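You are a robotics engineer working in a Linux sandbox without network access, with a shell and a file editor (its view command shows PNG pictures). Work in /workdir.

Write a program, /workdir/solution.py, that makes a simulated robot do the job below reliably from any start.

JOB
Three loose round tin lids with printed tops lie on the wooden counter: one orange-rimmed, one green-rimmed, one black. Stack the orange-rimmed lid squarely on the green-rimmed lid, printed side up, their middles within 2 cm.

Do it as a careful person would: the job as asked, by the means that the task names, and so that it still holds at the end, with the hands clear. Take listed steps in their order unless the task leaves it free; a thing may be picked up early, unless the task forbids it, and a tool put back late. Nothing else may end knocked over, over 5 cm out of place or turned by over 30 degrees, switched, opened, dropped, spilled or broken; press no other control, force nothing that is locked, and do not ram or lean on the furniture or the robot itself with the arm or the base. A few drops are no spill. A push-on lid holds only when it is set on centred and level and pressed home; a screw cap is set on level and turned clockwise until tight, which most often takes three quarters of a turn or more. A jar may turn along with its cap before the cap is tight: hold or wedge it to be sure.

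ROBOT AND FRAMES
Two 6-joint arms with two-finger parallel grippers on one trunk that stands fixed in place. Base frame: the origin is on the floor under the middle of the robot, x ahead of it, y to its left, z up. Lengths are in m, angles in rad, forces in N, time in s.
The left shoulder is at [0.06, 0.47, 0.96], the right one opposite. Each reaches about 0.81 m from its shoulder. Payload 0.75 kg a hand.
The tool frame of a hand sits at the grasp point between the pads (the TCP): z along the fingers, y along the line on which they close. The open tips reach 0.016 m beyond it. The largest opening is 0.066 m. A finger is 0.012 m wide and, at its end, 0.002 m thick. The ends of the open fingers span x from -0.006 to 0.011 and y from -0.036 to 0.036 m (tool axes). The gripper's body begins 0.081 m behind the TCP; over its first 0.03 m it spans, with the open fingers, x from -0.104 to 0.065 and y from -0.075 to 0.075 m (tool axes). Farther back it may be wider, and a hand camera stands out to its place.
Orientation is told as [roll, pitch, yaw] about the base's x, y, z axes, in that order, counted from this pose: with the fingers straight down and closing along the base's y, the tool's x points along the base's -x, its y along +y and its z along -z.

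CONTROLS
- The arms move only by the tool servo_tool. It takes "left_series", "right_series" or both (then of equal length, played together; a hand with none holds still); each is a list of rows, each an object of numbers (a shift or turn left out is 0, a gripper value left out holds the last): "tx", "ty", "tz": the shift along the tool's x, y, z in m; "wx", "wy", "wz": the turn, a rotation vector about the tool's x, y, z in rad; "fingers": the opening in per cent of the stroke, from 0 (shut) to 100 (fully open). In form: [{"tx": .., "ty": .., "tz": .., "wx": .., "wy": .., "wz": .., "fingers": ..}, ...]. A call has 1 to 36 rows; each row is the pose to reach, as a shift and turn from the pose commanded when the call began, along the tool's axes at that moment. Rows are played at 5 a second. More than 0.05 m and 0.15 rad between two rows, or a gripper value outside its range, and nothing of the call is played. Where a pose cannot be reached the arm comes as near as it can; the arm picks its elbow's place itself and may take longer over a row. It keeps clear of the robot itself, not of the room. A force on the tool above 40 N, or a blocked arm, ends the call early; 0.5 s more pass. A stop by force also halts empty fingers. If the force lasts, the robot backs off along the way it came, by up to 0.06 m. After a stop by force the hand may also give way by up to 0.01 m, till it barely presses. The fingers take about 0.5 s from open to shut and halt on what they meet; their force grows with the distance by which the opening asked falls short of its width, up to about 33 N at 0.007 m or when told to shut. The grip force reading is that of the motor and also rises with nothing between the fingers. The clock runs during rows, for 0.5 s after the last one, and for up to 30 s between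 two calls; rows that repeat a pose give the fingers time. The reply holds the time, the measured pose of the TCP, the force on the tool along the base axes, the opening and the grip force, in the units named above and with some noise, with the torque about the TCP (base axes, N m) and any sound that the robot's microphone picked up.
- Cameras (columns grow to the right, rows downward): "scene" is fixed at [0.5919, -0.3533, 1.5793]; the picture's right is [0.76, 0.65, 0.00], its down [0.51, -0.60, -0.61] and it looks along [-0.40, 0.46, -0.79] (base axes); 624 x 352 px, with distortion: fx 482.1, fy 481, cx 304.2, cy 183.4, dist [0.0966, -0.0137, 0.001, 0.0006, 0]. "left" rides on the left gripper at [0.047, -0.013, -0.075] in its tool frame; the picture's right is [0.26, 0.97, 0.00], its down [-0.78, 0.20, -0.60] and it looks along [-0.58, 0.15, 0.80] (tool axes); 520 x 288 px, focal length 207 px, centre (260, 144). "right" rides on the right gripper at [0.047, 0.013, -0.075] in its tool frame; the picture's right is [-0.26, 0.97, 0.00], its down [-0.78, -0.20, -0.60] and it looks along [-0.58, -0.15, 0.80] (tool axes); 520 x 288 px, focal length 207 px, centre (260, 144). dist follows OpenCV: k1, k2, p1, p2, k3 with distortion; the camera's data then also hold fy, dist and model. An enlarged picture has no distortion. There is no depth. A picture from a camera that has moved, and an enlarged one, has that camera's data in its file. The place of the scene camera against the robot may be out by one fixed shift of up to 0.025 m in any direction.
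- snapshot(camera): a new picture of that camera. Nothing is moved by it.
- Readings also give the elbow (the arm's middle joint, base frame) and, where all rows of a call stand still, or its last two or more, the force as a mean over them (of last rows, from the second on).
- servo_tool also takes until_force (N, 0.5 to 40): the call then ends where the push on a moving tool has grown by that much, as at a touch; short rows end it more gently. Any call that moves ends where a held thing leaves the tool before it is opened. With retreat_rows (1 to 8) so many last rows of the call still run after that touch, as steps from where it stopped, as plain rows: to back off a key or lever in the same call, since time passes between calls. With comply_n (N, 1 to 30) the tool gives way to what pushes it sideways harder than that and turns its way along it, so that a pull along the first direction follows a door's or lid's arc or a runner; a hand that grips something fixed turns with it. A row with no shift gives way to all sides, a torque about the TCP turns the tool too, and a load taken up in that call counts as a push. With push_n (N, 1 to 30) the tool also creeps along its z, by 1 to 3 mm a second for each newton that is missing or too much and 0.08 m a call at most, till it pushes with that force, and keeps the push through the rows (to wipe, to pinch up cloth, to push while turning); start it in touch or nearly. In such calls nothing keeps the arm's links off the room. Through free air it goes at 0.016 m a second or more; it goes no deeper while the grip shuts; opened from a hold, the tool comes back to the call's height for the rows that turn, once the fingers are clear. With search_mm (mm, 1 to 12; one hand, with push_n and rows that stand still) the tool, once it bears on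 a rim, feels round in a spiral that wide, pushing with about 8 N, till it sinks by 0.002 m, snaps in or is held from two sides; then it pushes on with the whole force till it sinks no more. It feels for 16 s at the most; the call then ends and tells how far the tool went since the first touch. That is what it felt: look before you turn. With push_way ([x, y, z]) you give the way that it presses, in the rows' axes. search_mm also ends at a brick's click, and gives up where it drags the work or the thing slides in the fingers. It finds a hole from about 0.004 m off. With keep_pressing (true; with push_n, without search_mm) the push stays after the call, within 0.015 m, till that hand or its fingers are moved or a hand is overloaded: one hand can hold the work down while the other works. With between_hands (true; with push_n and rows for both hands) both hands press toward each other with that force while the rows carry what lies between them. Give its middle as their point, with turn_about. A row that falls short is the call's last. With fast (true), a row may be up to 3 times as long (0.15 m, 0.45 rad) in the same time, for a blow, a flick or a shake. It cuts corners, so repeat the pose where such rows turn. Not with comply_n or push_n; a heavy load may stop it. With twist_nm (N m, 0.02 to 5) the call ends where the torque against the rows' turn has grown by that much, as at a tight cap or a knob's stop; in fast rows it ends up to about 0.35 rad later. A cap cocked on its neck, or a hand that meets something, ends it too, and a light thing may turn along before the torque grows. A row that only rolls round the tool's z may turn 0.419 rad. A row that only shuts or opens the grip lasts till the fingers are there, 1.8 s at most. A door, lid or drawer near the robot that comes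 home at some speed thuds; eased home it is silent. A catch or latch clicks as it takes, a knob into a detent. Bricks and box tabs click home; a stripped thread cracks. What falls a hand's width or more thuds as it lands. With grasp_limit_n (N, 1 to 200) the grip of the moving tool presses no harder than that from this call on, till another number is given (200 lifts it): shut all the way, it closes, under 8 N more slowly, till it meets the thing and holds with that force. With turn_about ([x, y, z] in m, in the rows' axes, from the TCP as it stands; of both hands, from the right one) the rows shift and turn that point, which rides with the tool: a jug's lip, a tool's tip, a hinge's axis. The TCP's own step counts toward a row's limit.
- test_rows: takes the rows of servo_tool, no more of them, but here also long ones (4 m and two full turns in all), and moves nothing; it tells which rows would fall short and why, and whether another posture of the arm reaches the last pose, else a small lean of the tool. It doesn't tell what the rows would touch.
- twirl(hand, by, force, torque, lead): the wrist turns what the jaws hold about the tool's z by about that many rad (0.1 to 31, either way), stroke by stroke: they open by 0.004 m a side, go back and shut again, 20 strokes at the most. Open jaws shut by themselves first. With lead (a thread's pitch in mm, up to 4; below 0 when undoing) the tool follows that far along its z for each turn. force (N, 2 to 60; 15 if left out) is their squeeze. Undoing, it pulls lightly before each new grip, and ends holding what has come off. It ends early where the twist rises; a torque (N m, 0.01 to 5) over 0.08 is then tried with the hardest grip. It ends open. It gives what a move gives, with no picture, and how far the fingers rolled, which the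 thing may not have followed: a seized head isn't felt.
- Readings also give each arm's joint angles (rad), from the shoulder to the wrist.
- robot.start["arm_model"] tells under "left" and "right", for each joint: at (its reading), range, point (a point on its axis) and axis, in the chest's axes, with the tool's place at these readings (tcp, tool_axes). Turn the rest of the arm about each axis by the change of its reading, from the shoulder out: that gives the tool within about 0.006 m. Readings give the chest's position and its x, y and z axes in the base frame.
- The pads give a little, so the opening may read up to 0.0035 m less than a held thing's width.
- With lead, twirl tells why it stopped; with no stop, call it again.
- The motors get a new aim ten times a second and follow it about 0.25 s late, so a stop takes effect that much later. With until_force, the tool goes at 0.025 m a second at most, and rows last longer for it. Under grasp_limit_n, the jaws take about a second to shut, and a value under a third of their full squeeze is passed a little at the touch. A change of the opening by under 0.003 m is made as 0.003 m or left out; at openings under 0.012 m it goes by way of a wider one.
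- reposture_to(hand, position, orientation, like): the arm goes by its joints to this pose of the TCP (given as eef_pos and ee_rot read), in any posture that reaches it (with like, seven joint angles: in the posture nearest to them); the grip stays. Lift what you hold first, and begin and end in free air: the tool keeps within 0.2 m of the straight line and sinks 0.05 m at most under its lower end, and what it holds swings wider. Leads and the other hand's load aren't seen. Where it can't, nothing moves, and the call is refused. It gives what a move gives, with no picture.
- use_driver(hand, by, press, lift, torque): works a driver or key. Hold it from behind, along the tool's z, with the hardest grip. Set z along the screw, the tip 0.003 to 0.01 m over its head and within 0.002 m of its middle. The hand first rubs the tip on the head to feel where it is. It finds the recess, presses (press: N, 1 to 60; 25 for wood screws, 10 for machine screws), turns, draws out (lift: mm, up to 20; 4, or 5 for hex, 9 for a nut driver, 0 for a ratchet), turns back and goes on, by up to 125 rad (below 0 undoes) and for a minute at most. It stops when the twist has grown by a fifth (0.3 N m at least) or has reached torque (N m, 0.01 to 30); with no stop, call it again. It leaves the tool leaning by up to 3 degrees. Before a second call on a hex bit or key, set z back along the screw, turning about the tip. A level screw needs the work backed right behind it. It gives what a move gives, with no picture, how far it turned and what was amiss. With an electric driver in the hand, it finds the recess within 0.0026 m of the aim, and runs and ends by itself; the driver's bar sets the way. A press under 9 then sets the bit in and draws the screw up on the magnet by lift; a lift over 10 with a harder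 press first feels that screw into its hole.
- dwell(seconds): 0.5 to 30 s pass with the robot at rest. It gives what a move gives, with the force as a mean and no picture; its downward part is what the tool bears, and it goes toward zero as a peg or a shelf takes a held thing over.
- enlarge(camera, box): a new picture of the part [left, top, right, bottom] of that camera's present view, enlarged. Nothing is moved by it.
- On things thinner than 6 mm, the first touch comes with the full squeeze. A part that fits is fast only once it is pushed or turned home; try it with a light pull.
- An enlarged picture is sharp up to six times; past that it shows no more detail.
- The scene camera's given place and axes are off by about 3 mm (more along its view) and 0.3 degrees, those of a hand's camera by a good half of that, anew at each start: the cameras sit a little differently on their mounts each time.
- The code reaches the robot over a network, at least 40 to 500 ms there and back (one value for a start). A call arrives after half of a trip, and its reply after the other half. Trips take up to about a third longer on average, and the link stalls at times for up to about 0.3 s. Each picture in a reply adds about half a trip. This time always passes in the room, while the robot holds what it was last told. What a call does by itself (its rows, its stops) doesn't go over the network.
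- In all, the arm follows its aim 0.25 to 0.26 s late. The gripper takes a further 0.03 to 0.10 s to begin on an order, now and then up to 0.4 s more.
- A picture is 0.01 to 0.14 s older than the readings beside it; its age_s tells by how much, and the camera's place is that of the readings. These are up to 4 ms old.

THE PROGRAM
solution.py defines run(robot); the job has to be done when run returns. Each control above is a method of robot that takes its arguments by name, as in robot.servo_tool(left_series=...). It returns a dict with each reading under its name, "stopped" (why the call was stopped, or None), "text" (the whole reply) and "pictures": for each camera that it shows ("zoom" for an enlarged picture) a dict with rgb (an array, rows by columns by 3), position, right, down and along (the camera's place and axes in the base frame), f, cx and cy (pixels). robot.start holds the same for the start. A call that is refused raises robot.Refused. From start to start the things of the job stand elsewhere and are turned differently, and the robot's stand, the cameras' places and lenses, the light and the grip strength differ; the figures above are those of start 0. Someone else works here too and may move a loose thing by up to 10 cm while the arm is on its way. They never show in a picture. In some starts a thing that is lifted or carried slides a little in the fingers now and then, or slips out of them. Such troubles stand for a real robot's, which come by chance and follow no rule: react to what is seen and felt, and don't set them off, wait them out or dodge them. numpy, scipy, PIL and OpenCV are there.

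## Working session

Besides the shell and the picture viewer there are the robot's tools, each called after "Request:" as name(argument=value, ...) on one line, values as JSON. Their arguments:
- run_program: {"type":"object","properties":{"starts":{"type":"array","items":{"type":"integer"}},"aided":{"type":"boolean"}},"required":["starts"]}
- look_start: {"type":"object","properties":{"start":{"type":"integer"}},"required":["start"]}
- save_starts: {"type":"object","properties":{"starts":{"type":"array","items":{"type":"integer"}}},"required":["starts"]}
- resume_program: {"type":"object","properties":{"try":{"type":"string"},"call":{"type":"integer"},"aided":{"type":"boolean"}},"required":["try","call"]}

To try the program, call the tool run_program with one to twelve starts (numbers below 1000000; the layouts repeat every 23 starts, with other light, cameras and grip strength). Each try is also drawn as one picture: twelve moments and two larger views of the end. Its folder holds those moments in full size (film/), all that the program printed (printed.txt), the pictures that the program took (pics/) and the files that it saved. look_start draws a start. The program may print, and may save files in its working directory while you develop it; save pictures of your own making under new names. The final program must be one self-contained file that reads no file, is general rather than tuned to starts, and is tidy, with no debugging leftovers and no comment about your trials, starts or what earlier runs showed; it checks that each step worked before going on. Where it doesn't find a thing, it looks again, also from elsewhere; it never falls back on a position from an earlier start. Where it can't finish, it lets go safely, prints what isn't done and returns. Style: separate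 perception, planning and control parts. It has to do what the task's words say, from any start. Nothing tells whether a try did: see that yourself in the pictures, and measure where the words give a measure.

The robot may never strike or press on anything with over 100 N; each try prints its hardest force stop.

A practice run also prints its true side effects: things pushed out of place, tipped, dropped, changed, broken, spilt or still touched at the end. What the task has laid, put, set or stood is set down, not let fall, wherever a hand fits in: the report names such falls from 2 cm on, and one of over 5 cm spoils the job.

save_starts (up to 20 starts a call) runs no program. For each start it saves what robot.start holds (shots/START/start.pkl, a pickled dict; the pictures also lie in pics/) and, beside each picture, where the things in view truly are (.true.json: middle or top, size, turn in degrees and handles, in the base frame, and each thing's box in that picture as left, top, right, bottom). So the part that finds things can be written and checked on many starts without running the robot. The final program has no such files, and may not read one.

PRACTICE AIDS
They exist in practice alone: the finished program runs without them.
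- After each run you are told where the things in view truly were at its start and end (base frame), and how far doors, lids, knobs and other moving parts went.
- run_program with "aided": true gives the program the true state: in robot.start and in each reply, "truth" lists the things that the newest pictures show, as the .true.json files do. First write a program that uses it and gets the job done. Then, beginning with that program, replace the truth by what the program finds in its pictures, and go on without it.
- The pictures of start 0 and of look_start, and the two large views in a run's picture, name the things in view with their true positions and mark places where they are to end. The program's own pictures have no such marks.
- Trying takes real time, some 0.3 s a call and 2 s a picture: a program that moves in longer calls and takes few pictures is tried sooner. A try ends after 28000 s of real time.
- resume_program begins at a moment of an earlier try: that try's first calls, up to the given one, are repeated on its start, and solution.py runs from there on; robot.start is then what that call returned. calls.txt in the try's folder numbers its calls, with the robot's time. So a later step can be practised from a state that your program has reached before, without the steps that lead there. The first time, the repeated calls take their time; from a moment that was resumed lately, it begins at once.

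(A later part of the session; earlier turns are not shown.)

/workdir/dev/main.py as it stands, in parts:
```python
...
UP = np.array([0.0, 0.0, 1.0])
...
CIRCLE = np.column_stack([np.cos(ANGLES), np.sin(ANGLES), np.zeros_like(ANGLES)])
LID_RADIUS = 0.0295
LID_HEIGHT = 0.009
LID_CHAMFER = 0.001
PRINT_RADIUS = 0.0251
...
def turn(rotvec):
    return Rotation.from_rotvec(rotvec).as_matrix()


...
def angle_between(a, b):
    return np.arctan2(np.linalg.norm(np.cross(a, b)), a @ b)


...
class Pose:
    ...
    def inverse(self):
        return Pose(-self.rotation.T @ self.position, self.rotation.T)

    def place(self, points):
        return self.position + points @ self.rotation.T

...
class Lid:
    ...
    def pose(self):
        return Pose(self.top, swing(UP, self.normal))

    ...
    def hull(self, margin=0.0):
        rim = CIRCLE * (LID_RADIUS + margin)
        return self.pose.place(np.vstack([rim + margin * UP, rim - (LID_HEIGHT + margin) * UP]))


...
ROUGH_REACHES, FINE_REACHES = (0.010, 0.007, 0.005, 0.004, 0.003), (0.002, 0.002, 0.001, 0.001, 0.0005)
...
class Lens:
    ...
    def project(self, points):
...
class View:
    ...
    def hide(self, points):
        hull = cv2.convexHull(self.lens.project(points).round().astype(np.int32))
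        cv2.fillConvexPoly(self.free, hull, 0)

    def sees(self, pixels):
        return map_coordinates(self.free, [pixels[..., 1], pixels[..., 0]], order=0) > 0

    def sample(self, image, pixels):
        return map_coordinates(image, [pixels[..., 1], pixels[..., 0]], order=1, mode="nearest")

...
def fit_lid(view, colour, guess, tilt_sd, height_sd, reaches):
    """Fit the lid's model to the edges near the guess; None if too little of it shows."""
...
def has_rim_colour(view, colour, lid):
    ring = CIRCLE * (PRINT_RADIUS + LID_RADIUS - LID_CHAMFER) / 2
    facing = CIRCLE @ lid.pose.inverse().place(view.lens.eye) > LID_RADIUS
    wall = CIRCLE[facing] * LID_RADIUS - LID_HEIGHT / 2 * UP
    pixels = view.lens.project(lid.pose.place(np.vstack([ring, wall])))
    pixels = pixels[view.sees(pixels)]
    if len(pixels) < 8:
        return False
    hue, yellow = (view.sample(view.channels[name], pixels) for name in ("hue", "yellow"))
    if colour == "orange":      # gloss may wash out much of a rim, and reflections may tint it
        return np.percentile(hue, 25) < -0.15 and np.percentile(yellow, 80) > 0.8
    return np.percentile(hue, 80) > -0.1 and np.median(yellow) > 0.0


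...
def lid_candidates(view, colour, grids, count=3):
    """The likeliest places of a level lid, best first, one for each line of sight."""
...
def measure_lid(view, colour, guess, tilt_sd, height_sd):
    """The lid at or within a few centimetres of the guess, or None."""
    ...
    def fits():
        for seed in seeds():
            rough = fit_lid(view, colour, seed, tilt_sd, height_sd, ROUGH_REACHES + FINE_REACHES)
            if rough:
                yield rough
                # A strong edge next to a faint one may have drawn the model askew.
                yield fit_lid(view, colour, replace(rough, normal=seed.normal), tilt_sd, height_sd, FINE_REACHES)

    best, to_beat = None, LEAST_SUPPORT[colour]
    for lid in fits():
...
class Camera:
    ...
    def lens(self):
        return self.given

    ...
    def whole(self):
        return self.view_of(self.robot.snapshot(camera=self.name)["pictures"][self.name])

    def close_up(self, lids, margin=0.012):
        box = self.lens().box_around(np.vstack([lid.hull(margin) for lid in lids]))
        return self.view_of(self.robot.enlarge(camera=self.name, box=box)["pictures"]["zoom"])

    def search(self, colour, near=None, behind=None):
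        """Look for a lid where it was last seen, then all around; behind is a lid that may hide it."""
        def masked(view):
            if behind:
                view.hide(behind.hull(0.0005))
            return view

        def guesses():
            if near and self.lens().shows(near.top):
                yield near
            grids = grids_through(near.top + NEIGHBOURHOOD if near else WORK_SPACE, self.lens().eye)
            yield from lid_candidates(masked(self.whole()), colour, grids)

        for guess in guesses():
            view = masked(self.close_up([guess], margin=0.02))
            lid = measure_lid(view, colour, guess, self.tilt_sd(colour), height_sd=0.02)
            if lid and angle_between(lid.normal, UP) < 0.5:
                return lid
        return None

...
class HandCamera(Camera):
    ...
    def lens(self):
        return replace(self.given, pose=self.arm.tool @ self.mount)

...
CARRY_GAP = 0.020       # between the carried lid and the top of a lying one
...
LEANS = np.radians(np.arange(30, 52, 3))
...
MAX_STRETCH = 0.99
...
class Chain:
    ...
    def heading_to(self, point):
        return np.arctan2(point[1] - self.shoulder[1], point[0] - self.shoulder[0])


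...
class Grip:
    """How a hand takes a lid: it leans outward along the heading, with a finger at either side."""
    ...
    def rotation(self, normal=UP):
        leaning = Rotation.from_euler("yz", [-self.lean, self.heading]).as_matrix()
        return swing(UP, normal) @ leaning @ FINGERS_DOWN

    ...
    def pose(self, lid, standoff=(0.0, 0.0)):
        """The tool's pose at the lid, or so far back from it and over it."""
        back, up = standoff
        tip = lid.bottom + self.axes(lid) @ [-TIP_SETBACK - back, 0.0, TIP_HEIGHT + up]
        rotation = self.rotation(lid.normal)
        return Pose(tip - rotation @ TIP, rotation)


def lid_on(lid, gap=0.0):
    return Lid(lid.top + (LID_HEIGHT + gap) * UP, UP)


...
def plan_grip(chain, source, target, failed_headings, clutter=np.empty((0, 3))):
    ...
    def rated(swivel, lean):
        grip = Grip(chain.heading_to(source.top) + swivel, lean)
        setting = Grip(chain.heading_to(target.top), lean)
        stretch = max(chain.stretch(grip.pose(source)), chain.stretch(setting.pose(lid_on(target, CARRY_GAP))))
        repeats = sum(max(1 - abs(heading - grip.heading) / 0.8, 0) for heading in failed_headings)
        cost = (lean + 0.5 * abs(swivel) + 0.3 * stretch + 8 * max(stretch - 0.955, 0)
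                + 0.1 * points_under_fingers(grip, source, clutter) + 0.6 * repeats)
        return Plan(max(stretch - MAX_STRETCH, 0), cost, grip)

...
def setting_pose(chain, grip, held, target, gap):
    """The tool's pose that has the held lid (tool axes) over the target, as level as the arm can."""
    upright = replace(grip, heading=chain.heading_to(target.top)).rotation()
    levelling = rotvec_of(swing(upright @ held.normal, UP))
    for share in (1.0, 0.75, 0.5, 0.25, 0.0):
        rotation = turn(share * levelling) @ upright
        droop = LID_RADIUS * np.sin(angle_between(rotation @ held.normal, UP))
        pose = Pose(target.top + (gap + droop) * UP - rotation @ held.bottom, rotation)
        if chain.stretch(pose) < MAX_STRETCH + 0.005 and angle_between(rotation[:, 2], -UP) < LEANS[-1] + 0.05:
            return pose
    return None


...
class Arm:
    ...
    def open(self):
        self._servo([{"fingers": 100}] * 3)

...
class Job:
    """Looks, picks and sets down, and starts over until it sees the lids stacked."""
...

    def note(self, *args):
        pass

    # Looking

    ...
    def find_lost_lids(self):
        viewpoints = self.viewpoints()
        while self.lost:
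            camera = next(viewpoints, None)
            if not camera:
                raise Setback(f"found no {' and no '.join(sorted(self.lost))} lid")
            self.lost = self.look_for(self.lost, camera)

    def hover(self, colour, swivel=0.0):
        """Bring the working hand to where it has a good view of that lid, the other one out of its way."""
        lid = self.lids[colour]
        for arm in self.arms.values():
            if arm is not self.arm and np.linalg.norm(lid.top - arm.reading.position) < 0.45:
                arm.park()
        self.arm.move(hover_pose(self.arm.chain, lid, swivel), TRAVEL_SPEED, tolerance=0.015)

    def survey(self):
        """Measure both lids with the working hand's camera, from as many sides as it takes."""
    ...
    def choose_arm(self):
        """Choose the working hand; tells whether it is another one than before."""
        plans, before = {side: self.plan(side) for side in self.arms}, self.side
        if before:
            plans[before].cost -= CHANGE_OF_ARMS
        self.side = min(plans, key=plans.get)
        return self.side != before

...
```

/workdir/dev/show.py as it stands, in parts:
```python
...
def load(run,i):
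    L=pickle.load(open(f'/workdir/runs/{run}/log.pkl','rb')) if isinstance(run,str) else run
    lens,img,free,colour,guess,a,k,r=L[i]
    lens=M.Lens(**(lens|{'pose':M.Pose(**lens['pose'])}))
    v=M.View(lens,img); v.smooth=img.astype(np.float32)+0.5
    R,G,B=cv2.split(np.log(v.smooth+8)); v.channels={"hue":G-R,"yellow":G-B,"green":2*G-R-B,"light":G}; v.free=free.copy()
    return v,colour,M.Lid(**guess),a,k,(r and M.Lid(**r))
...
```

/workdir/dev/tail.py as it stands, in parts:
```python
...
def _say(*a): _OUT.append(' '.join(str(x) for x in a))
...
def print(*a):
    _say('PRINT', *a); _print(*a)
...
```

```bash
cd /workdir && n=$(grep -n "SETUP FAILED off" runs/012_start213/trace.txt | cut -d: -f1); sed -n "$((n-62)),$((n+16))p" runs/012_start213/trace.txt | cut -c1-175; cat dev/show.py
```

```text
   TRUE t 88.5 [([0.609, -0.019, 0.94], -21.0, 0), ([0.5, -0.023, 0.904], 0.0, 0), ([0.65, -0.063, 0.904], 0.0, 0)]
   glide l by [ 1.  -1.2  5.4] miss [ 0.2 -1.3  8.8] deg [-0.2 -0.3 -0.1] F [19.2, -17.2, 0.4]
   TRUE t 90.0 [([0.607, -0.017, 0.92], -21.0, 1), ([0.5, -0.023, 0.904], 0.0, 0), ([0.65, -0.063, 0.904], 0.0, 0)]
   glide l by [-0.2  1.3 -8.8] miss [ -1.3   1.6 -11.1] deg [0.5 0.4 0. ] F [8.4, -7.0, 4.8]
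   TRUE t 91.5 [([0.609, -0.019, 0.935], -22.0, 0), ([0.5, -0.023, 0.904], 0.0, 0), ([0.65, -0.063, 0.904], 0.0, 0)]
   glide l by [ 1.3 -1.6 11.1] miss [ 0.1 -0.5  3.8] deg [-0.1 -0.2 -0.1] F [-22.3, 19.5, -3.6]
   measure 19 orange top [609.9 -16.4 939.6] d [-0.1  1.4  0.3] tilt [-0.6 -0.5] sup 0.83
   TRUE t 96.2 [([0.5, -0.025, 0.93], -28.0, 3), ([0.5, -0.023, 0.904], 0.0, 0), ([0.65, -0.063, 0.904], 0.0, 0)]
   glide l by [-109.    -5.5   -4.5] miss [1.1 0.9 2.7] deg [-0.2 -0.2  0.1] F [16.1, -16.0, -1.9]
   measure 20 orange top [501.8 -22.4 933.6] d [ 0.3 -0.6 -4.2] tilt [ 2.4 -1.6] sup 0.91
   measure 21 green top [501.6 -19.9 907.8] d [1.3 2.7 1.8] tilt [ 0.3 -0.8] sup 0.99
  NOTE set 20.0 [-0.2 -2.2 -3.2] [12.3  0.1 21.1] [-776.2    0.  -630.5]
   TRUE t 99.4 [([0.498, -0.024, 0.913], -28.0, 0), ([0.5, -0.023, 0.904], 0.0, 0), ([0.65, -0.063, 0.904], 0.0, 0)]
   TEXT 't: 99.4\nleft_eef_pos: [0.4946, -0.0138, 0.9401]\nleft_ee_rot: [-0.044, -0.915, -0.815]\nleft_force: [-3.7, 2.9, -1.1]\nleft_moment: [-0.27, -0.37, 0.02]\nleft_width:
STOPPED stopped in row 5 (left hand): the held thing left the tool; the commanded pose is now the measured one
   width l 0.0 0.2 t 99.4
PRINT Setback: the left arm was stopped (stopped in row 5 (left hand): the held thing left the tool; the commanded pose is now the measured one).
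   width l 0.0658 0.1 t 101.3
   glide l by [-5.3  6.  20. ] miss [-0.8 -0.7 -4.9] deg [ 0.1  0.1 -0.2] F [13.6, -14.3, -4.3]
   glide l by [0.8 0.7 4.9] miss [-0.7  0.9 -2.4] deg [0.5 0.3 0.2] F [4.8, -3.5, -6.8]
   glide l by [-40.1  44.6  75. ] miss [-0.4 -1.4  3.6] deg [-0.7 -0.4 -0.3] F [11.6, -13.6, -1.1]
   glide l by [ -2.2   5.4 -17. ] miss [0.4 1.7 1.9] deg [ 0.3 -0.1  0.3] F [-12.2, 14.0, -5.4]
   measure 22 orange None
   measure 23 orange top [498.  -22.9 916. ] d [-2.9  2.8  4.4] tilt [-0.2 -1.1] sup 0.91
   measure 24 green top [500.4 -24.2 906.6] d [-1.1 -4.4 -1.2] tilt [ 0.4 -0.6] sup 1.00
  NOTE survey [-2.8 -0.6  1.5]
PRINT Done: the orange lid lies squarely on the green one.
=== RESULT far  from [107.   3.   0.] tilt 0 to [-2. -1.  9.] green moved [0. 0.] | ['the left arm was stopped (stopped ', 'Done: the orange lid lies squarely']
   setup   glide l by [-1.2 -5.7 -3.1] miss [0.7 0.8 0.3] deg [-0.2  0.2  0.1] F [-12.2, 14.6, -4.6]
   setup   measure 25 orange top [497.2 -24.8 917. ] d [-0.4  0.1 -0.1] tilt [ 0.1 -0.1] sup 0.92
   setup   measure 26 green top [500.7 -24.6 906.1] d [ 0.2 -0.4 -0.5] tilt [ 0.5 -0.5] sup 1.00
   setup  NOTE survey [-3.2 -0.4  2.1]
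   setup  PLAN L 0 30 stretch 0.950 over 0.000 cost 0.85 clutter 0
   setup  PLAN R 0 30 stretch 0.892 over 0.000 cost 0.79 clutter 0
   setup   glide l by [-3.4 -1.4 10.3] miss [-0.4  0.3 -3.9] deg [ 0.4 -0.1 -0.1] F [2.3, -0.1, -7.5]
   setup   measure 27 orange top [497.2 -25.4 917.2] d [-0.3 -0.4 -0.1] tilt [-0.1 -0.1] sup 0.90
   setup  PLAN L 0 51 stretch 0.833 over 0.008 cost 1.53 clutter 55
SETUP FAILED move_o the left arm does not reach both lids
   setup   glide l by [ 56.1 -38.  -29.5] miss [-1.5 -2.   1.3] deg [-0.1  0.1 -0.3] F [-19.6, 19.6, -6.7]
   setup   measure 28 orange top [497.5 -26.5 916.4] d [ 0.5 -1.  -0.8] tilt [-0.3  0.1] sup 0.99
   setup   measure 29 green None
   setup   measure 30 green None
   setup   measure 31 green None
   setup   measure 32 green None
   setup   glide l by [-54.5  38.4  31.2] miss [2.4 2.5 0.1] deg [0.2 0.2 0.6] F [16.7, -16.9, 5.1]
   setup   measure 33 orange top [496.3 -25.2 917. ] d [-0.7  1.2  0.7] tilt [ 0.4 -0.2] sup 0.91
   setup   measure 34 green None
   setup   measure 35 green None
   setup   measure 36 green None
   setup   measure 37 green None
   setup   glide l by [  7.2 -44.8 -48.4] miss [-0.2 -1.7  0. ] deg [-0.4 -0.3 -0.5] F [-13.6, 23.4, -5.4]
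   setup   measure 38 orange top [495.7 -26.4 912.8] d [-1.4 -0.8 -4.8] tilt [0.2 0.2] sup 0.83
   setup   measure 39 green None
   setup   measure 40 green None
   setup   measure 41 green None
   setup   measure 42 green None
   setup   glide l by [40.7 66.3 43.8] miss [-1.3  0.   1.3] deg [-0.3  0.3 -0.1] F [-23.1, 14.5, -8.6]
   setup   measure 43 orange top [501.6 -26.4 921.2] d [ 5.7 -0.2  8.3] tilt [-0.4  0.4] sup 0.91
   setup   measure 44 green None
   setup   measure 45 green None
   setup   measure 46 green None
   setup   measure 47 green None
SETUP FAILED off lost sight of the green lid
   setup   measure 48 orange top [495.3 -38.1 927.5] d [ -5.6 -12.5   7.1] tilt [0.1 0.2] sup 0.97
   setup   measure 49 green None
   setup   measure 50 green None
   setup   measure 51 green None
   setup   measure 52 green None
   setup   TRUE t 163.4 [([0.498, -0.024, 0.913], -28.0, 0), ([0.5, -0.023, 0.904], 0.0, 0)]
   setup   glide l by [-210.9  341.2  115.4] miss [-0.7  1.1  1.4] deg [-0.9 -0.4 -0.2] F [8.7, -3.8, 4.3]
   setup   glide r by [-1.6  2.   2.4] miss [-1.7 -0.5  2.9] deg [ 0.4 -0.6  0.3] F [0.8, -1.1, -2.1]
   setup   measure 53 orange top [495.  -38.3 927.1] d [-0.3 -0.2 -0.4] tilt [0.2 0.2] sup 0.96
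   setup   measure 54 green None
   setup   measure 55 green None
   setup   measure 56 green None
   setup   measure 57 green None
   setup   TRUE t 173.1 [([0.498, -0.024, 0.913], -28.0, 0), ([0.5, -0.023, 0.904], 0.0, 0), ([0.65, -0.063, 0.904], 0.0, 0)]
   setup   glide l by [  77.7 -227.6  -21.4] miss [-2.8 -1.5  0.6] deg [ 0.9 -0.5  0.4] F [-9.4, 11.0, -7.8]
   setup   measure 58 orange top [498.6 -30.  921. ] d [ 3.6  8.3 -6.1] tilt [-0.2  0.8] sup 0.91
import sys; sys.path.insert(0,'/workdir/dev')
import pickle, numpy as np, cv2
import main as M
def load(run,i):
    L=pickle.load(open(f'/workdir/runs/{run}/log.pkl','rb')) if isinstance(run,str) else run
    lens,img,free,colour,guess,a,k,r=L[i]
    lens=M.Lens(**(lens|{'pose':M.Pose(**lens['pose'])}))
    v=M.View(lens,img); v.smooth=img.astype(np.float32)+0.5
    R,G,B=cv2.split(np.log(v.smooth+8)); v.channels={"hue":G-R,"yellow":G-B,"green":2*G-R-B,"light":G}; v.free=free.copy()
    return v,colour,M.Lid(**guess),a,k,(r and M.Lid(**r))
def draw(run,i,z=1.5):
    v,colour,guess,a,k,r=load(run,i)
    im=v.smooth[:,:,::-1].copy(); im[v.free==0]=im[v.free==0]*0.6+[60,0,0]
    im=cv2.resize(im.astype(np.uint8),(780,432)); z=np.array([780,432])/v.lens.size
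    lid=r or guess; pose=lid.pose
    model=M.lid_contours(pose.inverse().place(v.lens.eye)); tang=np.tile(np.cross(M.UP,M.CIRCLE),(2,1))
    px,n=v.contour(pose.place(model),tang@pose.rotation.T); sc=v.lens.pixels_per_metre(lid.top)
    for half,(ch,sg) in zip(np.split(np.arange(192),2),M.EDGES[colour]):
        f,st=v.find_edges(sg*v.channels[ch],px[half],n[half],max(2,0.0005*sc))
        for p,q,s,vis in zip(px[half],f,st,v.sees(px[half])):
            ok=s>0.008 and np.linalg.norm(p-q)<max(0.8,0.0004*sc)
            if vis: cv2.circle(im,tuple(((p+0.5)*z).astype(int)),2,(0,255,0) if ok else (0,0,255),-1)
    cv2.putText(im,f'{run if isinstance(run,str) else ""} {i} {colour} {r and round(r.support,2)}',(5,420),0,0.6,(0,255,255),2)
    return im
if __name__=='__main__':
    ims=[];run=None
    for a in sys.argv[1:]:
        if '_' in a: run=a
        else: ims.append(draw(run,int(a)))
    if len(ims)%2: ims.append(ims[0]*0)
    cv2.imwrite('/tmp/a.png',np.vstack([np.hstack(ims[k:k+2]) for k in range(0,len(ims),2)]))
```

```bash
cd /workdir && cat > dev/blk.py <<'EOF'

# ---- black-lid margin check (development only) ----
def _stats(view, lid):
    ring = CIRCLE * (PRINT_RADIUS + LID_RADIUS - LID_CHAMFER) / 2
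    facing = CIRCLE @ lid.pose.inverse().place(view.lens.eye) > LID_RADIUS
    wall = CIRCLE[facing] * LID_RADIUS - LID_HEIGHT / 2 * UP
    pixels = view.lens.project(lid.pose.place(np.vstack([ring, wall])))
    pixels = pixels[view.sees(pixels)]
    if len(pixels) < 8: return "few"
    h, y, g = (view.sample(view.channels[n], pixels) for n in ("hue", "yellow", "green"))
    return f"hue80 {np.percentile(h,80):.2f} yel50 {np.median(y):.2f} green50 {np.median(g):.2f} green80 {np.percentile(g,80):.2f} lum {np.median(view.sample(view.smooth[...,1], pixels)):.0f}"
def _probe(tag, cam, name, guess):
    v = cam.close_up([guess], margin=0.02)
    f = fit_lid(v, "green", guess, 0.02, 0.01, ROUGH_REACHES + FINE_REACHES)
    a = measure_lid(v, "green", guess, 0.02, 0.02)
    _say("PROBE", tag, name, "open  ", f and f"sup {f.support:.2f} {_stats(v, f)}", "ACCEPTED" if a else "")
    v.hide(lid_on(f or guess).hull(0.0005))
    f2 = fit_lid(v, "green", f or guess, 0.02, 0.01, ROUGH_REACHES + FINE_REACHES)
    a = measure_lid(v, "green", f or guess, 0.02, 0.02)
    _say("PROBE", tag, name, "masked", f2 and f"sup {f2.support:.2f} {_stats(v, f2)}", "ACCEPTED" if a else "")
def _run(robot):
    job = Job(robot); job.find_lost_lids(); job.choose_arm()
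    def black():
        o, g = job.lids["orange"].top, job.lids["green"].top
        ang = np.arctan2(*(o - g)[1::-1]) - np.arctan2(0.08, 0.07)
        return Lid(g + turn(ang * UP) @ [0.15, -0.04, 0], UP)
    _probe("scene", job.scene, "green", job.lids["green"]); _probe("scene", job.scene, "black", black())
    job.survey()
    _probe("hand", job.camera, "green", job.lids["green"]); _probe("hand", job.camera, "black", black())
    job.lids["black"] = black(); job.hover("black"); _probe("near", job.camera, "black", job.lids["black"])
EOF
cat dev/main.py dev/tail.py dev/blk.py > solution.py; python3 -c "import solution"
```

```text
(no output)
```

Request:
run_program(starts=[214,215,216,217,218,219,220,221], aided=true)

```text
start 214: the program ran to its end; ended at 25 s after 15 calls; force stops 0; side effects: none; picture: runs/013_start214/film.png
truly, at the start (base frame, m): tin lid middle [0.52, -0.053, 0.904], turned 0.0 degrees; tin lid middle [0.45, -0.133, 0.904], turned 0.0 degrees; heart sticker pack middle [0.54, -0.365, 0.909], turned 90.0 degrees; customer tray middle [0.54, -0.38, 0.91], turned 0.0 degrees; tin lid middle [0.6, -0.173, 0.904], turned 0.0 degrees; fish sticker pack middle [0.54, -0.465, 0.909], turned 90.0 degrees
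truly, at the end (base frame, m): tin lid middle [0.52, -0.053, 0.904], turned 0.0 degrees; tin lid middle [0.45, -0.133, 0.904], turned 0.0 degrees; tin lid middle [0.6, -0.173, 0.904], turned 0.0 degrees; heart sticker pack middle [0.54, -0.365, 0.909], turned 90.0 degrees; customer tray middle [0.54, -0.38, 0.91], turned 0.0 degrees; card reader power switch middle [0.77, -0.21, 0.95], turned to 70.0 degrees (shut 0.0, open 70.0); card reader middle [0.77, -0.16, 0.917], turned 0.0 degrees; fish sticker pack middle [0.54, -0.465, 0.909], turned 90.0 degrees; squishy toy middle [0.75, 0.009, 0.926]; gift card middle [0.78, -0.4, 0.9], turned 8.0 degrees; coin dish middle [0.9, -0.01, 0.907], turned 0.0 degrees
truly, parts that move: card reader power switch turns from 0 (shut) to 70 (open) degrees: 70 at the start, 70 to 70 on the way, 70 at the end; rolls drawer slides from 0 (shut) to 475 (open) mm: 0 at the start, 0 to 0 on the way, 0 at the end

start 215: the program ran to its end; ended at 17 s after 15 calls; force stops 0; side effects: none; picture: runs/013_start215/film.png
truly, at the start (base frame, m): tin lid middle [0.52, 0.099, 0.904], turned 0.0 degrees; tin lid middle [0.45, 0.019, 0.904], turned 0.0 degrees; tin lid middle [0.6, -0.021, 0.904], turned 0.0 degrees; heart sticker pack middle [0.54, -0.315, 0.909], turned 90.0 degrees; customer tray middle [0.54, -0.33, 0.91], turned 0.0 degrees; fish sticker pack middle [0.54, -0.415, 0.909], turned 90.0 degrees
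truly, at the end (base frame, m): tin lid middle [0.52, 0.099, 0.904], turned 0.0 degrees; tin lid middle [0.45, 0.019, 0.904], turned 0.0 degrees; tin lid middle [0.6, -0.021, 0.904], turned 0.0 degrees; squishy toy middle [0.75, 0.059, 0.926]; card reader middle [0.77, -0.11, 0.917], turned 0.0 degrees; card reader power switch middle [0.77, -0.16, 0.95], turned to 70.0 degrees (shut 0.0, open 70.0); fish sticker pack middle [0.54, -0.415, 0.909], turned 90.0 degrees; customer tray middle [0.54, -0.33, 0.91], turned 0.0 degrees; heart sticker pack middle [0.54, -0.315, 0.909], turned 90.0 degrees; coin dish middle [0.9, 0.04, 0.907], turned 0.0 degrees
truly, parts that move: card reader power switch turns from 0 (shut) to 70 (open) degrees: 70 at the start, 70 to 70 on the way, 70 at the end

start 216: the program ran to its end; ended at 13 s after 14 calls; force stops 0; side effects: none; picture: runs/013_start216/film.png
truly, at the start (base frame, m): tin lid middle [0.374, 0.291, 0.904], turned 45.0 degrees; tin lid middle [0.381, 0.185, 0.904], turned 45.0 degrees; squishy toy middle [0.488, 0.502, 0.926]; tin lid middle [0.515, 0.262, 0.904], turned 45.0 degrees; card reader middle [0.622, 0.396, 0.917], turned 45.0 degrees; card reader power switch middle [0.658, 0.361, 0.95], turned to 70.0 degrees (shut 0.0, open 70.0); quarter coin middle [0.578, 0.568, 0.905], turned -1.0 degrees
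truly, at the end (base frame, m): tin lid middle [0.374, 0.291, 0.904], turned 45.0 degrees; tin lid middle [0.381, 0.185, 0.904], turned 45.0 degrees; tin lid middle [0.515, 0.262, 0.904], turned 45.0 degrees; squishy toy middle [0.488, 0.502, 0.926]; card reader middle [0.622, 0.396, 0.917], turned 45.0 degrees; card reader power switch middle [0.658, 0.361, 0.95], turned to 70.0 degrees (shut 0.0, open 70.0); heart sticker pack middle [0.605, 0.088, 0.909], turned 135.0 degrees; customer tray middle [0.615, 0.078, 0.91], turned 45.0 degrees; coin dish middle [0.608, 0.594, 0.907], turned 45.0 degrees; rolls drawer middle [0.663, 0.177, 0.735], slid to 0.0 (shut 0.0, open 0.475); fish sticker pack middle [0.675, 0.018, 0.909], turned 135.0 degrees; gift card middle [0.799, 0.233, 0.9], turned 53.0 degrees; quarter coin middle [0.639, 0.62, 0.905], turned 30.0 degrees
truly, parts that move: card reader power switch turns from 0 (shut) to 70 (open) degrees: 70 at the start, 70 to 70 on the way, 70 at the end; rolls drawer slides from 0 (shut) to 475 (open) mm: 0 at the start, 0 to 0 on the way, 0 at the end

start 217: the program ran to its end; ended at 18 s after 15 calls; force stops 0; side effects: none; picture: runs/013_start217/film.png
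truly, at the start (base frame, m): tin lid middle [0.52, -0.104, 0.904], turned 0.0 degrees; tin lid middle [0.45, -0.184, 0.904], turned 0.0 degrees; heart sticker pack middle [0.54, -0.415, 0.909], turned 90.0 degrees; customer tray middle [0.54, -0.43, 0.91], turned 0.0 degrees; fish sticker pack middle [0.54, -0.515, 0.909], turned 90.0 degrees; tin lid middle [0.6, -0.224, 0.904], turned 0.0 degrees; card reader power switch middle [0.77, -0.26, 0.95], turned to 70.0 degrees (shut 0.0, open 70.0)
truly, at the end (base frame, m): tin lid middle [0.52, -0.104, 0.904], turned 0.0 degrees; tin lid middle [0.45, -0.184, 0.904], turned 0.0 degrees; tin lid middle [0.6, -0.224, 0.904], turned 0.0 degrees; heart sticker pack middle [0.54, -0.415, 0.909], turned 90.0 degrees; customer tray middle [0.54, -0.43, 0.91], turned 0.0 degrees; card reader power switch middle [0.77, -0.26, 0.95], turned to 70.0 degrees (shut 0.0, open 70.0); card reader middle [0.77, -0.21, 0.917], turned 0.0 degrees; squishy toy middle [0.75, -0.041, 0.926]; gift card middle [0.78, -0.45, 0.9], turned 8.0 degrees; coin dish middle [0.9, -0.06, 0.907], turned 0.0 degrees; quarter coin middle [0.9, -0.058, 0.905], turned 29.0 degrees
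truly, parts that move: card reader power switch turns from 0 (shut) to 70 (open) degrees: 70 at the start, 70 to 70 on the way, 70 at the end; rolls drawer slides from 0 (shut) to 475 (open) mm: 0 at the start, 0 to 0 on the way, 0 at the end

start 218: the program ran to its end; ended at 24 s after 15 calls; force stops 0; side effects: none; picture: runs/013_start218/film.png
truly, at the start (base frame, m): tin lid middle [0.47, -0.07, 0.904], turned 0.0 degrees; tin lid middle [0.4, -0.15, 0.904], turned 0.0 degrees; tin lid middle [0.55, -0.19, 0.904], turned 0.0 degrees; heart sticker pack middle [0.49, -0.415, 0.909], turned 90.0 degrees; customer tray middle [0.49, -0.43, 0.91], turned 0.0 degrees; fish sticker pack middle [0.49, -0.515, 0.909], turned 90.0 degrees; squishy toy middle [0.7, -0.041, 0.926]
truly, at the end (base frame, m): tin lid middle [0.47, -0.07, 0.904], turned 0.0 degrees; tin lid middle [0.4, -0.15, 0.904], turned 0.0 degrees; tin lid middle [0.55, -0.19, 0.904], turned 0.0 degrees; heart sticker pack middle [0.49, -0.415, 0.909], turned 90.0 degrees; customer tray middle [0.49, -0.43, 0.91], turned 0.0 degrees; card reader power switch middle [0.72, -0.26, 0.95], turned to 70.0 degrees (shut 0.0, open 70.0); card reader middle [0.72, -0.21, 0.917], turned 0.0 degrees; squishy toy middle [0.7, -0.041, 0.926]; fish sticker pack middle [0.49, -0.515, 0.909], turned 90.0 degrees; gift card middle [0.73, -0.45, 0.9], turned 8.0 degrees; coin dish middle [0.85, -0.06, 0.907], turned 0.0 degrees; quarter coin middle [0.85, -0.058, 0.905], turned 29.0 degrees
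truly, parts that move: card reader power switch turns from 0 (shut) to 70 (open) degrees: 70 at the start, 70 to 70 on the way, 70 at the end; rolls drawer slides from 0 (shut) to 475 (open) mm: 0 at the start, 0 to 0 on the way, 0 at the end

start 219: the program ran to its end; ended at 20 s after 15 calls; force stops 0; side effects: none; picture: runs/013_start219/film.png
truly, at the start (base frame, m): tin lid middle [0.47, -0.061, 0.904], turned 0.0 degrees; tin lid middle [0.4, -0.141, 0.904], turned 0.0 degrees; tin lid middle [0.55, -0.181, 0.904], turned 0.0 degrees; heart sticker pack middle [0.49, -0.415, 0.909], turned 90.0 degrees; customer tray middle [0.49, -0.43, 0.91], turned 0.0 degrees; fish sticker pack middle [0.49, -0.515, 0.909], turned 90.0 degrees; card reader power switch middle [0.72, -0.26, 0.95], turned to 70.0 degrees (shut 0.0, open 70.0); card reader middle [0.72, -0.21, 0.917], turned 0.0 degrees; squishy toy middle [0.7, -0.041, 0.926]; rolls drawer middle [0.594, -0.393, 0.735], slid to 0.0 (shut 0.0, open 0.475)
truly, at the end (base frame, m): tin lid middle [0.47, -0.061, 0.904], turned 0.0 degrees; tin lid middle [0.4, -0.141, 0.904], turned 0.0 degrees; tin lid middle [0.55, -0.181, 0.904], turned 0.0 degrees; heart sticker pack middle [0.49, -0.415, 0.909], turned 90.0 degrees; customer tray middle [0.49, -0.43, 0.91], turned 0.0 degrees; card reader middle [0.72, -0.21, 0.917], turned 0.0 degrees; squishy toy middle [0.7, -0.041, 0.926]; fish sticker pack middle [0.49, -0.515, 0.909], turned 90.0 degrees; gift card middle [0.73, -0.45, 0.9], turned 8.0 degrees; coin dish middle [0.85, -0.06, 0.907], turned 0.0 degrees; quarter coin middle [0.85, -0.058, 0.905], turned 29.0 degrees
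truly, parts that move: card reader power switch turns from 0 (shut) to 70 (open) degrees: 70 at the start, 70 to 70 on the way, 70 at the end; rolls drawer slides from 0 (shut) to 475 (open) mm: 0 at the start, 0 to 0 on the way, 0 at the end

start 220: the program ran to its end; ended at 18 s after 15 calls; force stops 0; side effects: none; picture: runs/013_start220/film.png
truly, at the start (base frame, m): tin lid middle [0.573, 0.07, 0.904], turned 0.0 degrees; tin lid middle [0.503, -0.01, 0.904], turned 0.0 degrees; heart sticker pack middle [0.54, -0.315, 0.909], turned 90.0 degrees; customer tray middle [0.54, -0.33, 0.91], turned 0.0 degrees; tin lid middle [0.653, -0.05, 0.904], turned 0.0 degrees; fish sticker pack middle [0.54, -0.415, 0.909], turned 90.0 degrees
truly, at the end (base frame, m): tin lid middle [0.573, 0.07, 0.904], turned 0.0 degrees; tin lid middle [0.503, -0.01, 0.904], turned 0.0 degrees; tin lid middle [0.653, -0.05, 0.904], turned 0.0 degrees; squishy toy middle [0.75, 0.059, 0.926]; card reader middle [0.77, -0.11, 0.917], turned 0.0 degrees; card reader power switch middle [0.77, -0.16, 0.95], turned to 70.0 degrees (shut 0.0, open 70.0); fish sticker pack middle [0.54, -0.415, 0.909], turned 90.0 degrees; customer tray middle [0.54, -0.33, 0.91], turned 0.0 degrees; heart sticker pack middle [0.54, -0.315, 0.909], turned 90.0 degrees; coin dish middle [0.9, 0.04, 0.907], turned 0.0 degrees; rolls drawer middle [0.644, -0.293, 0.735], slid to 0.0 (shut 0.0, open 0.475)
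truly, parts that move: card reader power switch turns from 0 (shut) to 70 (open) degrees: 70 at the start, 70 to 70 on the way, 70 at the end; rolls drawer slides from 0 (shut) to 475 (open) mm: 0 at the start, 0 to 0 on the way, 0 at the end

start 221: the program ran to its end; ended at 24 s after 15 calls; force stops 0; side effects: none; picture: runs/013_start221/film.png
truly, at the start (base frame, m): tin lid middle [0.57, -0.103, 0.904], turned 0.0 degrees; tin lid middle [0.5, -0.183, 0.904], turned 0.0 degrees; heart sticker pack middle [0.59, -0.415, 0.909], turned 90.0 degrees; customer tray middle [0.59, -0.43, 0.91], turned 0.0 degrees; fish sticker pack middle [0.59, -0.515, 0.909], turned 90.0 degrees; tin lid middle [0.65, -0.223, 0.904], turned 0.0 degrees; rolls drawer middle [0.694, -0.393, 0.735], slid to 0.0 (shut 0.0, open 0.475); card reader power switch middle [0.82, -0.26, 0.95], turned to 70.0 degrees (shut 0.0, open 70.0); gift card middle [0.83, -0.45, 0.9], turned 8.0 degrees
truly, at the end (base frame, m): tin lid middle [0.57, -0.103, 0.904], turned 0.0 degrees; tin lid middle [0.5, -0.183, 0.904], turned 0.0 degrees; tin lid middle [0.65, -0.223, 0.904], turned 0.0 degrees; heart sticker pack middle [0.59, -0.415, 0.909], turned 90.0 degrees; customer tray middle [0.59, -0.43, 0.91], turned 0.0 degrees; card reader power switch middle [0.82, -0.26, 0.95], turned to 70.0 degrees (shut 0.0, open 70.0); card reader middle [0.82, -0.21, 0.917], turned 0.0 degrees; fish sticker pack middle [0.59, -0.515, 0.909], turned 90.0 degrees; squishy toy middle [0.8, -0.041, 0.926]; gift card middle [0.83, -0.45, 0.9], turned 8.0 degrees; coin dish middle [0.95, -0.06, 0.907], turned 0.0 degrees
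truly, parts that move: rolls drawer slides from 0 (shut) to 475 (open) mm: 0 at the start, 0 to 0 on the way, 0 at the end; card reader power switch turns from 0 (shut) to 70 (open) degrees: 70 at the start, 70 to 70 on the way, 70 at the end
```

```bash
cd /workdir && grep -h PROBE runs/013_*/trace.txt | cut -c7- | sort -s -k2,2 -k1,1 -k3,3
```

```text
hand black masked None 
hand black masked None 
hand black masked sup 0.29 few 
hand black masked None 
hand black masked None 
hand black masked sup 1.00 hue80 -0.25 yel50 -0.07 green50 -0.43 green80 -0.18 lum 60 
hand black masked None 
hand black masked None 
hand black open   sup 0.28 hue80 -0.22 yel50 0.35 green50 0.12 green80 0.28 lum 90 
hand black open   sup 0.31 hue80 -0.11 yel50 0.22 green50 -0.10 green80 0.18 lum 71 
hand black open   sup 0.25 hue80 -0.08 yel50 0.15 green50 -0.03 green80 0.29 lum 62 
hand black open   sup 0.27 hue80 -0.15 yel50 0.30 green50 -0.06 green80 0.12 lum 109 
hand black open   sup 0.28 hue80 -0.18 yel50 0.30 green50 0.10 green80 0.19 lum 104 
hand black open   sup 0.78 hue80 -0.21 yel50 0.03 green50 -0.27 green80 0.15 lum 75 
hand black open   sup 0.30 hue80 -0.06 yel50 0.01 green50 -0.10 green80 0.15 lum 72 
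hand black open   sup 0.28 hue80 -0.13 yel50 0.32 green50 -0.07 green80 0.10 lum 105 
near black masked sup 0.71 hue80 -0.10 yel50 -0.17 green50 -0.45 green80 -0.15 lum 41 
near black masked sup 0.53 hue80 -0.35 yel50 -0.44 green50 -1.07 green80 -0.55 lum 26 
near black masked None 
near black masked sup 0.70 few 
near black masked sup 0.72 hue80 -0.06 yel50 -0.30 green50 -0.52 green80 -0.19 lum 41 
near black masked sup 0.64 hue80 -0.20 yel50 -0.18 green50 -0.44 green80 -0.35 lum 48 
near black masked None 
near black masked sup 0.91 hue80 -0.06 yel50 0.00 green50 -0.09 green80 -0.04 lum 115 ACCEPTED
near black open   sup 0.28 hue80 -0.07 yel50 -0.00 green50 -0.11 green80 0.03 lum 84 
near black open   sup 0.33 hue80 -0.10 yel50 -0.00 green50 -0.11 green80 0.08 lum 82 
near black open   sup 0.31 hue80 -0.20 yel50 0.53 green50 0.26 green80 0.36 lum 76 
near black open   sup 0.29 hue80 -0.05 yel50 -0.01 green50 -0.12 green80 -0.04 lum 103 
near black open   sup 0.33 hue80 -0.05 yel50 -0.08 green50 -0.16 green80 0.01 lum 87 
near black open   sup 0.29 hue80 -0.09 yel50 -0.01 green50 -0.12 green80 0.02 lum 76 
near black open   sup 0.28 hue80 -0.11 yel50 -0.04 green50 -0.11 green80 0.15 lum 63 
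near black open   sup 0.31 hue80 -0.08 yel50 0.02 green50 -0.07 green80 0.04 lum 129 
scene black masked sup 0.72 hue80 -0.48 yel50 -0.42 green50 -0.91 green80 -0.89 lum 26 
scene black masked None 
scene black masked None 
scene black masked None 
scene black masked None 
scene black masked None 
scene black masked None 
scene black masked sup 0.26 hue80 0.12 yel50 0.38 green50 0.10 green80 0.15 lum 92 
scene black open   sup 0.29 hue80 -0.09 yel50 -0.03 green50 -0.08 green80 0.18 lum 68 
scene black open   None 
scene black open   sup 0.24 hue80 -0.18 yel50 0.19 green50 -0.06 green80 0.22 lum 60 
scene black open   None 
scene black open   None 
scene black open   sup 0.31 hue80 -0.06 yel50 0.26 green50 0.03 green80 0.16 lum 119 
scene black open   None 
scene black open   sup 0.42 hue80 0.10 yel50 0.14 green50 0.07 green80 0.18 lum 15 
hand green masked sup 1.00 hue80 0.21 yel50 0.47 green50 0.68 green80 0.72 lum 71 ACCEPTED
hand green masked sup 1.00 hue80 0.05 yel50 0.53 green50 0.54 green80 0.61 lum 91 ACCEPTED
hand green masked sup 0.95 hue80 0.07 yel50 0.74 green50 0.84 green80 0.94 lum 64 ACCEPTED
hand green masked sup 0.97 hue80 0.11 yel50 0.41 green50 0.51 green80 0.63 lum 101 ACCEPTED
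hand green masked sup 1.00 hue80 0.25 yel50 0.46 green50 0.71 green80 0.74 lum 72 ACCEPTED
hand green masked sup 1.00 hue80 0.20 yel50 0.44 green50 0.63 green80 0.68 lum 83 ACCEPTED
hand green masked sup 1.00 hue80 0.15 yel50 0.56 green50 0.66 green80 0.73 lum 64 ACCEPTED
hand green masked sup 0.98 hue80 0.22 yel50 0.51 green50 0.64 green80 0.67 lum 66 ACCEPTED
hand green open   sup 0.97 hue80 0.09 yel50 0.26 green50 0.34 green80 0.59 lum 176 ACCEPTED
hand green open   sup 0.99 hue80 0.07 yel50 0.27 green50 0.34 green80 0.48 lum 198 ACCEPTED
hand green open   sup 0.95 hue80 0.14 yel50 0.25 green50 0.38 green80 0.68 lum 184 ACCEPTED
hand green open   sup 0.94 hue80 0.10 yel50 0.26 green50 0.35 green80 0.48 lum 212 ACCEPTED
hand green open   sup 0.97 hue80 0.14 yel50 0.19 green50 0.32 green80 0.64 lum 180 ACCEPTED
hand green open   sup 0.97 hue80 0.11 yel50 0.25 green50 0.36 green80 0.59 lum 194 ACCEPTED
hand green open   sup 0.97 hue80 0.11 yel50 0.23 green50 0.34 green80 0.52 lum 179 ACCEPTED
hand green open   sup 0.97 hue80 0.08 yel50 0.28 green50 0.34 green80 0.62 lum 162 ACCEPTED
scene green masked sup 1.00 hue80 0.05 yel50 0.51 green50 0.53 green80 0.57 lum 81 ACCEPTED
scene green masked sup 1.00 hue80 0.02 yel50 0.52 green50 0.51 green80 0.62 lum 84 ACCEPTED
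scene green masked sup 1.00 hue80 0.09 yel50 0.64 green50 0.68 green80 0.80 lum 74 ACCEPTED
scene green masked sup 0.98 hue80 -0.01 yel50 0.54 green50 0.53 green80 0.66 lum 95 ACCEPTED
scene green masked sup 1.00 hue80 0.07 yel50 0.43 green50 0.50 green80 0.54 lum 84 ACCEPTED
scene green masked sup 1.00 hue80 0.04 yel50 0.48 green50 0.50 green80 0.58 lum 97 ACCEPTED
scene green masked sup 1.00 hue80 -0.04 yel50 0.55 green50 0.49 green80 0.61 lum 77 ACCEPTED
scene green masked sup 1.00 hue80 0.05 yel50 0.49 green50 0.48 green80 0.55 lum 79 ACCEPTED
scene green open   sup 0.97 hue80 0.12 yel50 0.25 green50 0.36 green80 0.51 lum 155 ACCEPTED
scene green open   sup 0.98 hue80 0.09 yel50 0.26 green50 0.34 green80 0.46 lum 171 ACCEPTED
scene green open   sup 0.98 hue80 0.13 yel50 0.25 green50 0.38 green80 0.59 lum 183 ACCEPTED
scene green open   sup 0.98 hue80 0.07 yel50 0.28 green50 0.35 green80 0.44 lum 204 ACCEPTED
scene green open   sup 0.98 hue80 0.15 yel50 0.22 green50 0.37 green80 0.44 lum 142 ACCEPTED
scene green open   sup 0.97 hue80 0.14 yel50 0.25 green50 0.38 green80 0.49 lum 166 ACCEPTED
scene green open   sup 0.98 hue80 0.09 yel50 0.23 green50 0.32 green80 0.46 lum 160 ACCEPTED
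scene green open   sup 0.99 hue80 0.04 yel50 0.26 green50 0.30 green80 0.46 lum 182 ACCEPTED
```

```bash
cd /workdir && cat > dev/gcol.py <<'EOF'
import sys; sys.path.insert(0,'/workdir/dev')
import pickle, glob, numpy as np
from show import load
import main as M
rows=[]
for r in sorted(glob.glob('/workdir/runs/00[5-8]_*')+glob.glob('/workdir/runs/01[0-2]_*')):
    try: L=pickle.load(open(r+'/log.pkl','rb'))
    except Exception: continue
    stress = '/010_' in r or '/012_' in r
    for i,e in enumerate(L):
        if len(e)!=8 or e[3]!='green' or not e[7]: continue
        try: v,c,g,a,k,lid=load(L,i)
        except Exception as ex: break
        ring = M.CIRCLE * (M.PRINT_RADIUS + M.LID_RADIUS - M.LID_CHAMFER) / 2
        facing = M.CIRCLE @ lid.pose.inverse().place(v.lens.eye) > M.LID_RADIUS
        wall = M.CIRCLE[facing] * M.LID_RADIUS - M.LID_HEIGHT / 2 * M.UP
        px = v.lens.project(lid.pose.place(np.vstack([ring, wall]))); px = px[v.sees(px)]
        h,y,gr=(v.sample(v.channels[n],px) for n in ('hue','yellow','green'))
        if np.percentile(h,80) < -0.15: continue   # swapped-colour harness calls
        rows.append((np.percentile(gr,80),np.median(gr),np.percentile(h,80),np.median(y),lid.support,r[14:],i))
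rows.sort()
print(len(rows))
for x in rows[:15]: print(['%.2f'%t for t in x[:5]],x[5:])
EOF
python3 dev/gcol.py
```

```text
550
['0.32', '0.28', '0.04', '0.24', '0.96'] ('010_start112', 100)
['0.32', '0.31', '0.14', '0.17', '0.95'] ('006_start1', 3)
['0.32', '0.21', '0.07', '0.13', '0.92'] ('008_start111', 1)
['0.32', '0.27', '0.10', '0.19', '0.95'] ('010_start116', 16)
['0.32', '0.31', '0.14', '0.17', '0.94'] ('006_start1', 9)
['0.33', '0.32', '0.12', '0.21', '0.95'] ('006_start1', 11)
['0.34', '0.26', '0.09', '0.18', '0.92'] ('006_start1', 1)
['0.34', '0.34', '0.11', '0.23', '0.98'] ('012_start213', 104)
['0.35', '0.35', '0.06', '0.30', '0.96'] ('006_start6', 12)
['0.35', '0.34', '0.07', '0.28', '0.95'] ('006_start6', 10)
['0.35', '0.29', '0.08', '0.21', '0.98'] ('010_start116', 117)
['0.36', '0.35', '0.07', '0.28', '0.98'] ('010_start121', 76)
['0.36', '0.34', '0.12', '0.22', '0.96'] ('008_start105', 3)
['0.36', '0.36', '0.15', '0.21', '0.95'] ('008_start111', 3)
['0.37', '0.31', '0.07', '0.24', '0.91'] ('006_start2', 22)
```

```bash
cd /workdir && python3 - <<'EOF'
p='dev/main.py'; s=open(p).read()
def rep(a,b):
    global s
    assert s.count(a)==1,(a,s.count(a))
    s=s.replace(a,b)
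rep('''    hue, yellow = (view.sample(view.channels[name], pixels) for name in ("hue", "yellow"))
    if colour == "orange":      # gloss may wash out much of a rim, and reflections may tint it
        return np.percentile(hue, 25) < -0.15 and np.percentile(yellow, 80) > 0.8
    return np.percentile(hue, 80) > -0.1 and np.median(yellow) > 0.0
''','''    hue, yellow, green = (view.sample(view.channels[name], pixels) for name in ("hue", "yellow", "green"))
    if colour == "orange":      # gloss may wash out much of a rim, and reflections may tint it
        return np.percentile(hue, 25) < -0.15 and np.percentile(yellow, 80) > 0.8
    return np.percentile(hue, 80) > -0.1 and np.percentile(green, 80) > 0.18
''')
rep('''            yield from lid_candidates(masked(self.whole()), colour, grids)
''','''            yield from lid_candidates(masked(self.whole()), colour, grids)
            if behind:
                yield Lid(behind.bottom, UP)
''')
rep('''        """Look for a lid where it was last seen, then all around; behind is a lid that may hide it."""
''','''        """Look for a lid where it was last seen, all around, and under a lid that it may lie behind."""
''')
rep('''            if rough:
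                yield rough
                # A strong edge next to a faint one may have drawn the model askew.
                yield fit_lid(view, colour, replace(rough, normal=seed.normal), tilt_sd, height_sd, FINE_REACHES)
''','''            if rough:
                yield rough
                # A strong edge next to a faint one may have drawn the model askew.
                straightened = replace(rough, normal=seed.normal)
                yield fit_lid(view, colour, straightened, tilt_sd, height_sd, FINE_REACHES)
''')
rep('''        setting = Grip(chain.heading_to(target.top), lean)
        stretch = max(chain.stretch(grip.pose(source)), chain.stretch(setting.pose(lid_on(target, CARRY_GAP))))
''','''        setting = Grip(chain.heading_to(target.top), lean).pose(lid_on(target, CARRY_GAP))
        stretch = max(chain.stretch(grip.pose(source)), chain.stretch(setting))
''')
rep('''        if chain.stretch(pose) < MAX_STRETCH + 0.005 and angle_between(rotation[:, 2], -UP) < LEANS[-1] + 0.05:
''','''        lean = angle_between(rotation[:, 2], -UP)
        if chain.stretch(pose) < MAX_STRETCH + 0.005 and lean < LEANS[-1] + 0.05:
''')
open(p,'w').write(s)
EOF
cat > dev/final.sh <<'EOF'
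cd /workdir && python3 - <<'PY'
import re
s = open('dev/main.py').read()
s = s.replace("    def note(self, *args):\n        pass\n\n", "")
s = re.sub(r"^ *self\.note\(.*\)\n", "", s, flags=re.M)
assert "note" not in s
open('solution.py', 'w').write(s)
PY
python3 -c "import solution"
EOF
bash dev/final.sh; awk 'length>110{print FILENAME": "NR": "length}' solution.py; python3 -m pyflakes solution.py 2>&1 | head; python3 - <<'EOF'
import re,ast
s=open('/workdir/solution.py').read(); t=ast.parse(s)
names=set()
for n in ast.walk(t):
    if isinstance(n,(ast.FunctionDef,ast.ClassDef)): names.add(n.name)
    if isinstance(n,ast.Name) and isinstance(n.ctx,ast.Store): names.add(n.id)
    if isinstance(n,ast.Attribute) and isinstance(n.ctx,ast.Store): names.add(n.attr)
    if isinstance(n,ast.alias): names.add((n.asname or n.name))
print([n for n in names if len(re.findall(r'\b'+re.escape(n)+r'\b',s))<2])
EOF
wc -l solution.py
```

```text
python3.13: No module named pyflakes
['__matmul__']
997 solution.py
```

```bash
cd /workdir && python3 - <<'EOF'
import glob, itertools, re, numpy as np
allowed={'25':10,'11':5,'5':4,'0':1.8}; worst=[]
for r in glob.glob('runs/008_*')+glob.glob('runs/01[0-2]_*'):
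    L=[re.findall(r'-?\d+\.?\d*', l.split('NOTE approach')[1]) for l in open(r+'/trace.txt') if 'NOTE approach' in l]
    for k,g in itertools.groupby(L,key=lambda x:x[0].rstrip('.')):
        lag=0;m=0
        for x in g:
            z=float(x[4]); lag = lag - z if z < -allowed[k] else 0; m=max(m,lag)
        worst.append((round(m,1),k,r[5:]))
print(len(worst), sorted(worst)[::-1][:12])
EOF
grep -n "def approach" -A22 dev/main.py
```

```text
561 [(28.5, '25', '010_start120'), (21.9, '11', '010_start120'), (12.8, '25', '010_start120'), (12.3, '25', '010_start120'), (9.3, '0', '010_start120'), (9.0, '5', '010_start120'), (7.1, '0', '010_start120'), (6.6, '0', '010_start120'), (5.1, '5', '010_start120'), (4.1, '0', '010_start120'), (4.0, '0', '012_start212'), (3.2, '0', '012_start213')]
896:    def approach(self, standoff, allowed):
897-        """Steer the open fingers to a station on the way to the orange lid, by sight."""
898-        arm, grip, lid = self.arm, self.grip, self.lids["orange"]
899-        goal = grip.pose(lid, standoff)
900-        for _ in range(7):
901-            arm.move(goal, CARRY_SPEED if standoff[1] > 0.03 else FINE_SPEED, tries=1)
902-            seen = measure_lid(self.camera.close_up([lid]), "orange", lid, tilt_sd=0.1, height_sd=0.02)
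903-            if not seen or np.linalg.norm(seen.top - lid.top) > 0.02 + standoff[1] / 2:
904-                raise Setback("the orange lid is not seen where it was")
905-            lid = self.lids["orange"] = self.camera.level_by(seen)
906-            axes = grip.axes(lid)
907-            miss = (grip.pose(lid, standoff).place(TIP) - arm.tool.place(TIP)) @ axes
908-            self.note("approach", standoff, miss)
909-            if (np.abs(miss) < allowed).all():
910-                return
911-            goal = arm.tool.shifted(axes @ np.where(np.abs(miss) > allowed / 2, miss, 0))
912-        self.failed_headings[self.side].append(grip.heading)
913-        raise Setback("the fingers did not get beside the orange lid")
914-
915-    def check_width(self):
916-        if not 2 * LID_RADIUS - 0.012 < self.arm.opening < 2 * LID_RADIUS + 0.003:
917-            self.held = None
918-            raise Setback("the orange lid is not in the fingers")
```

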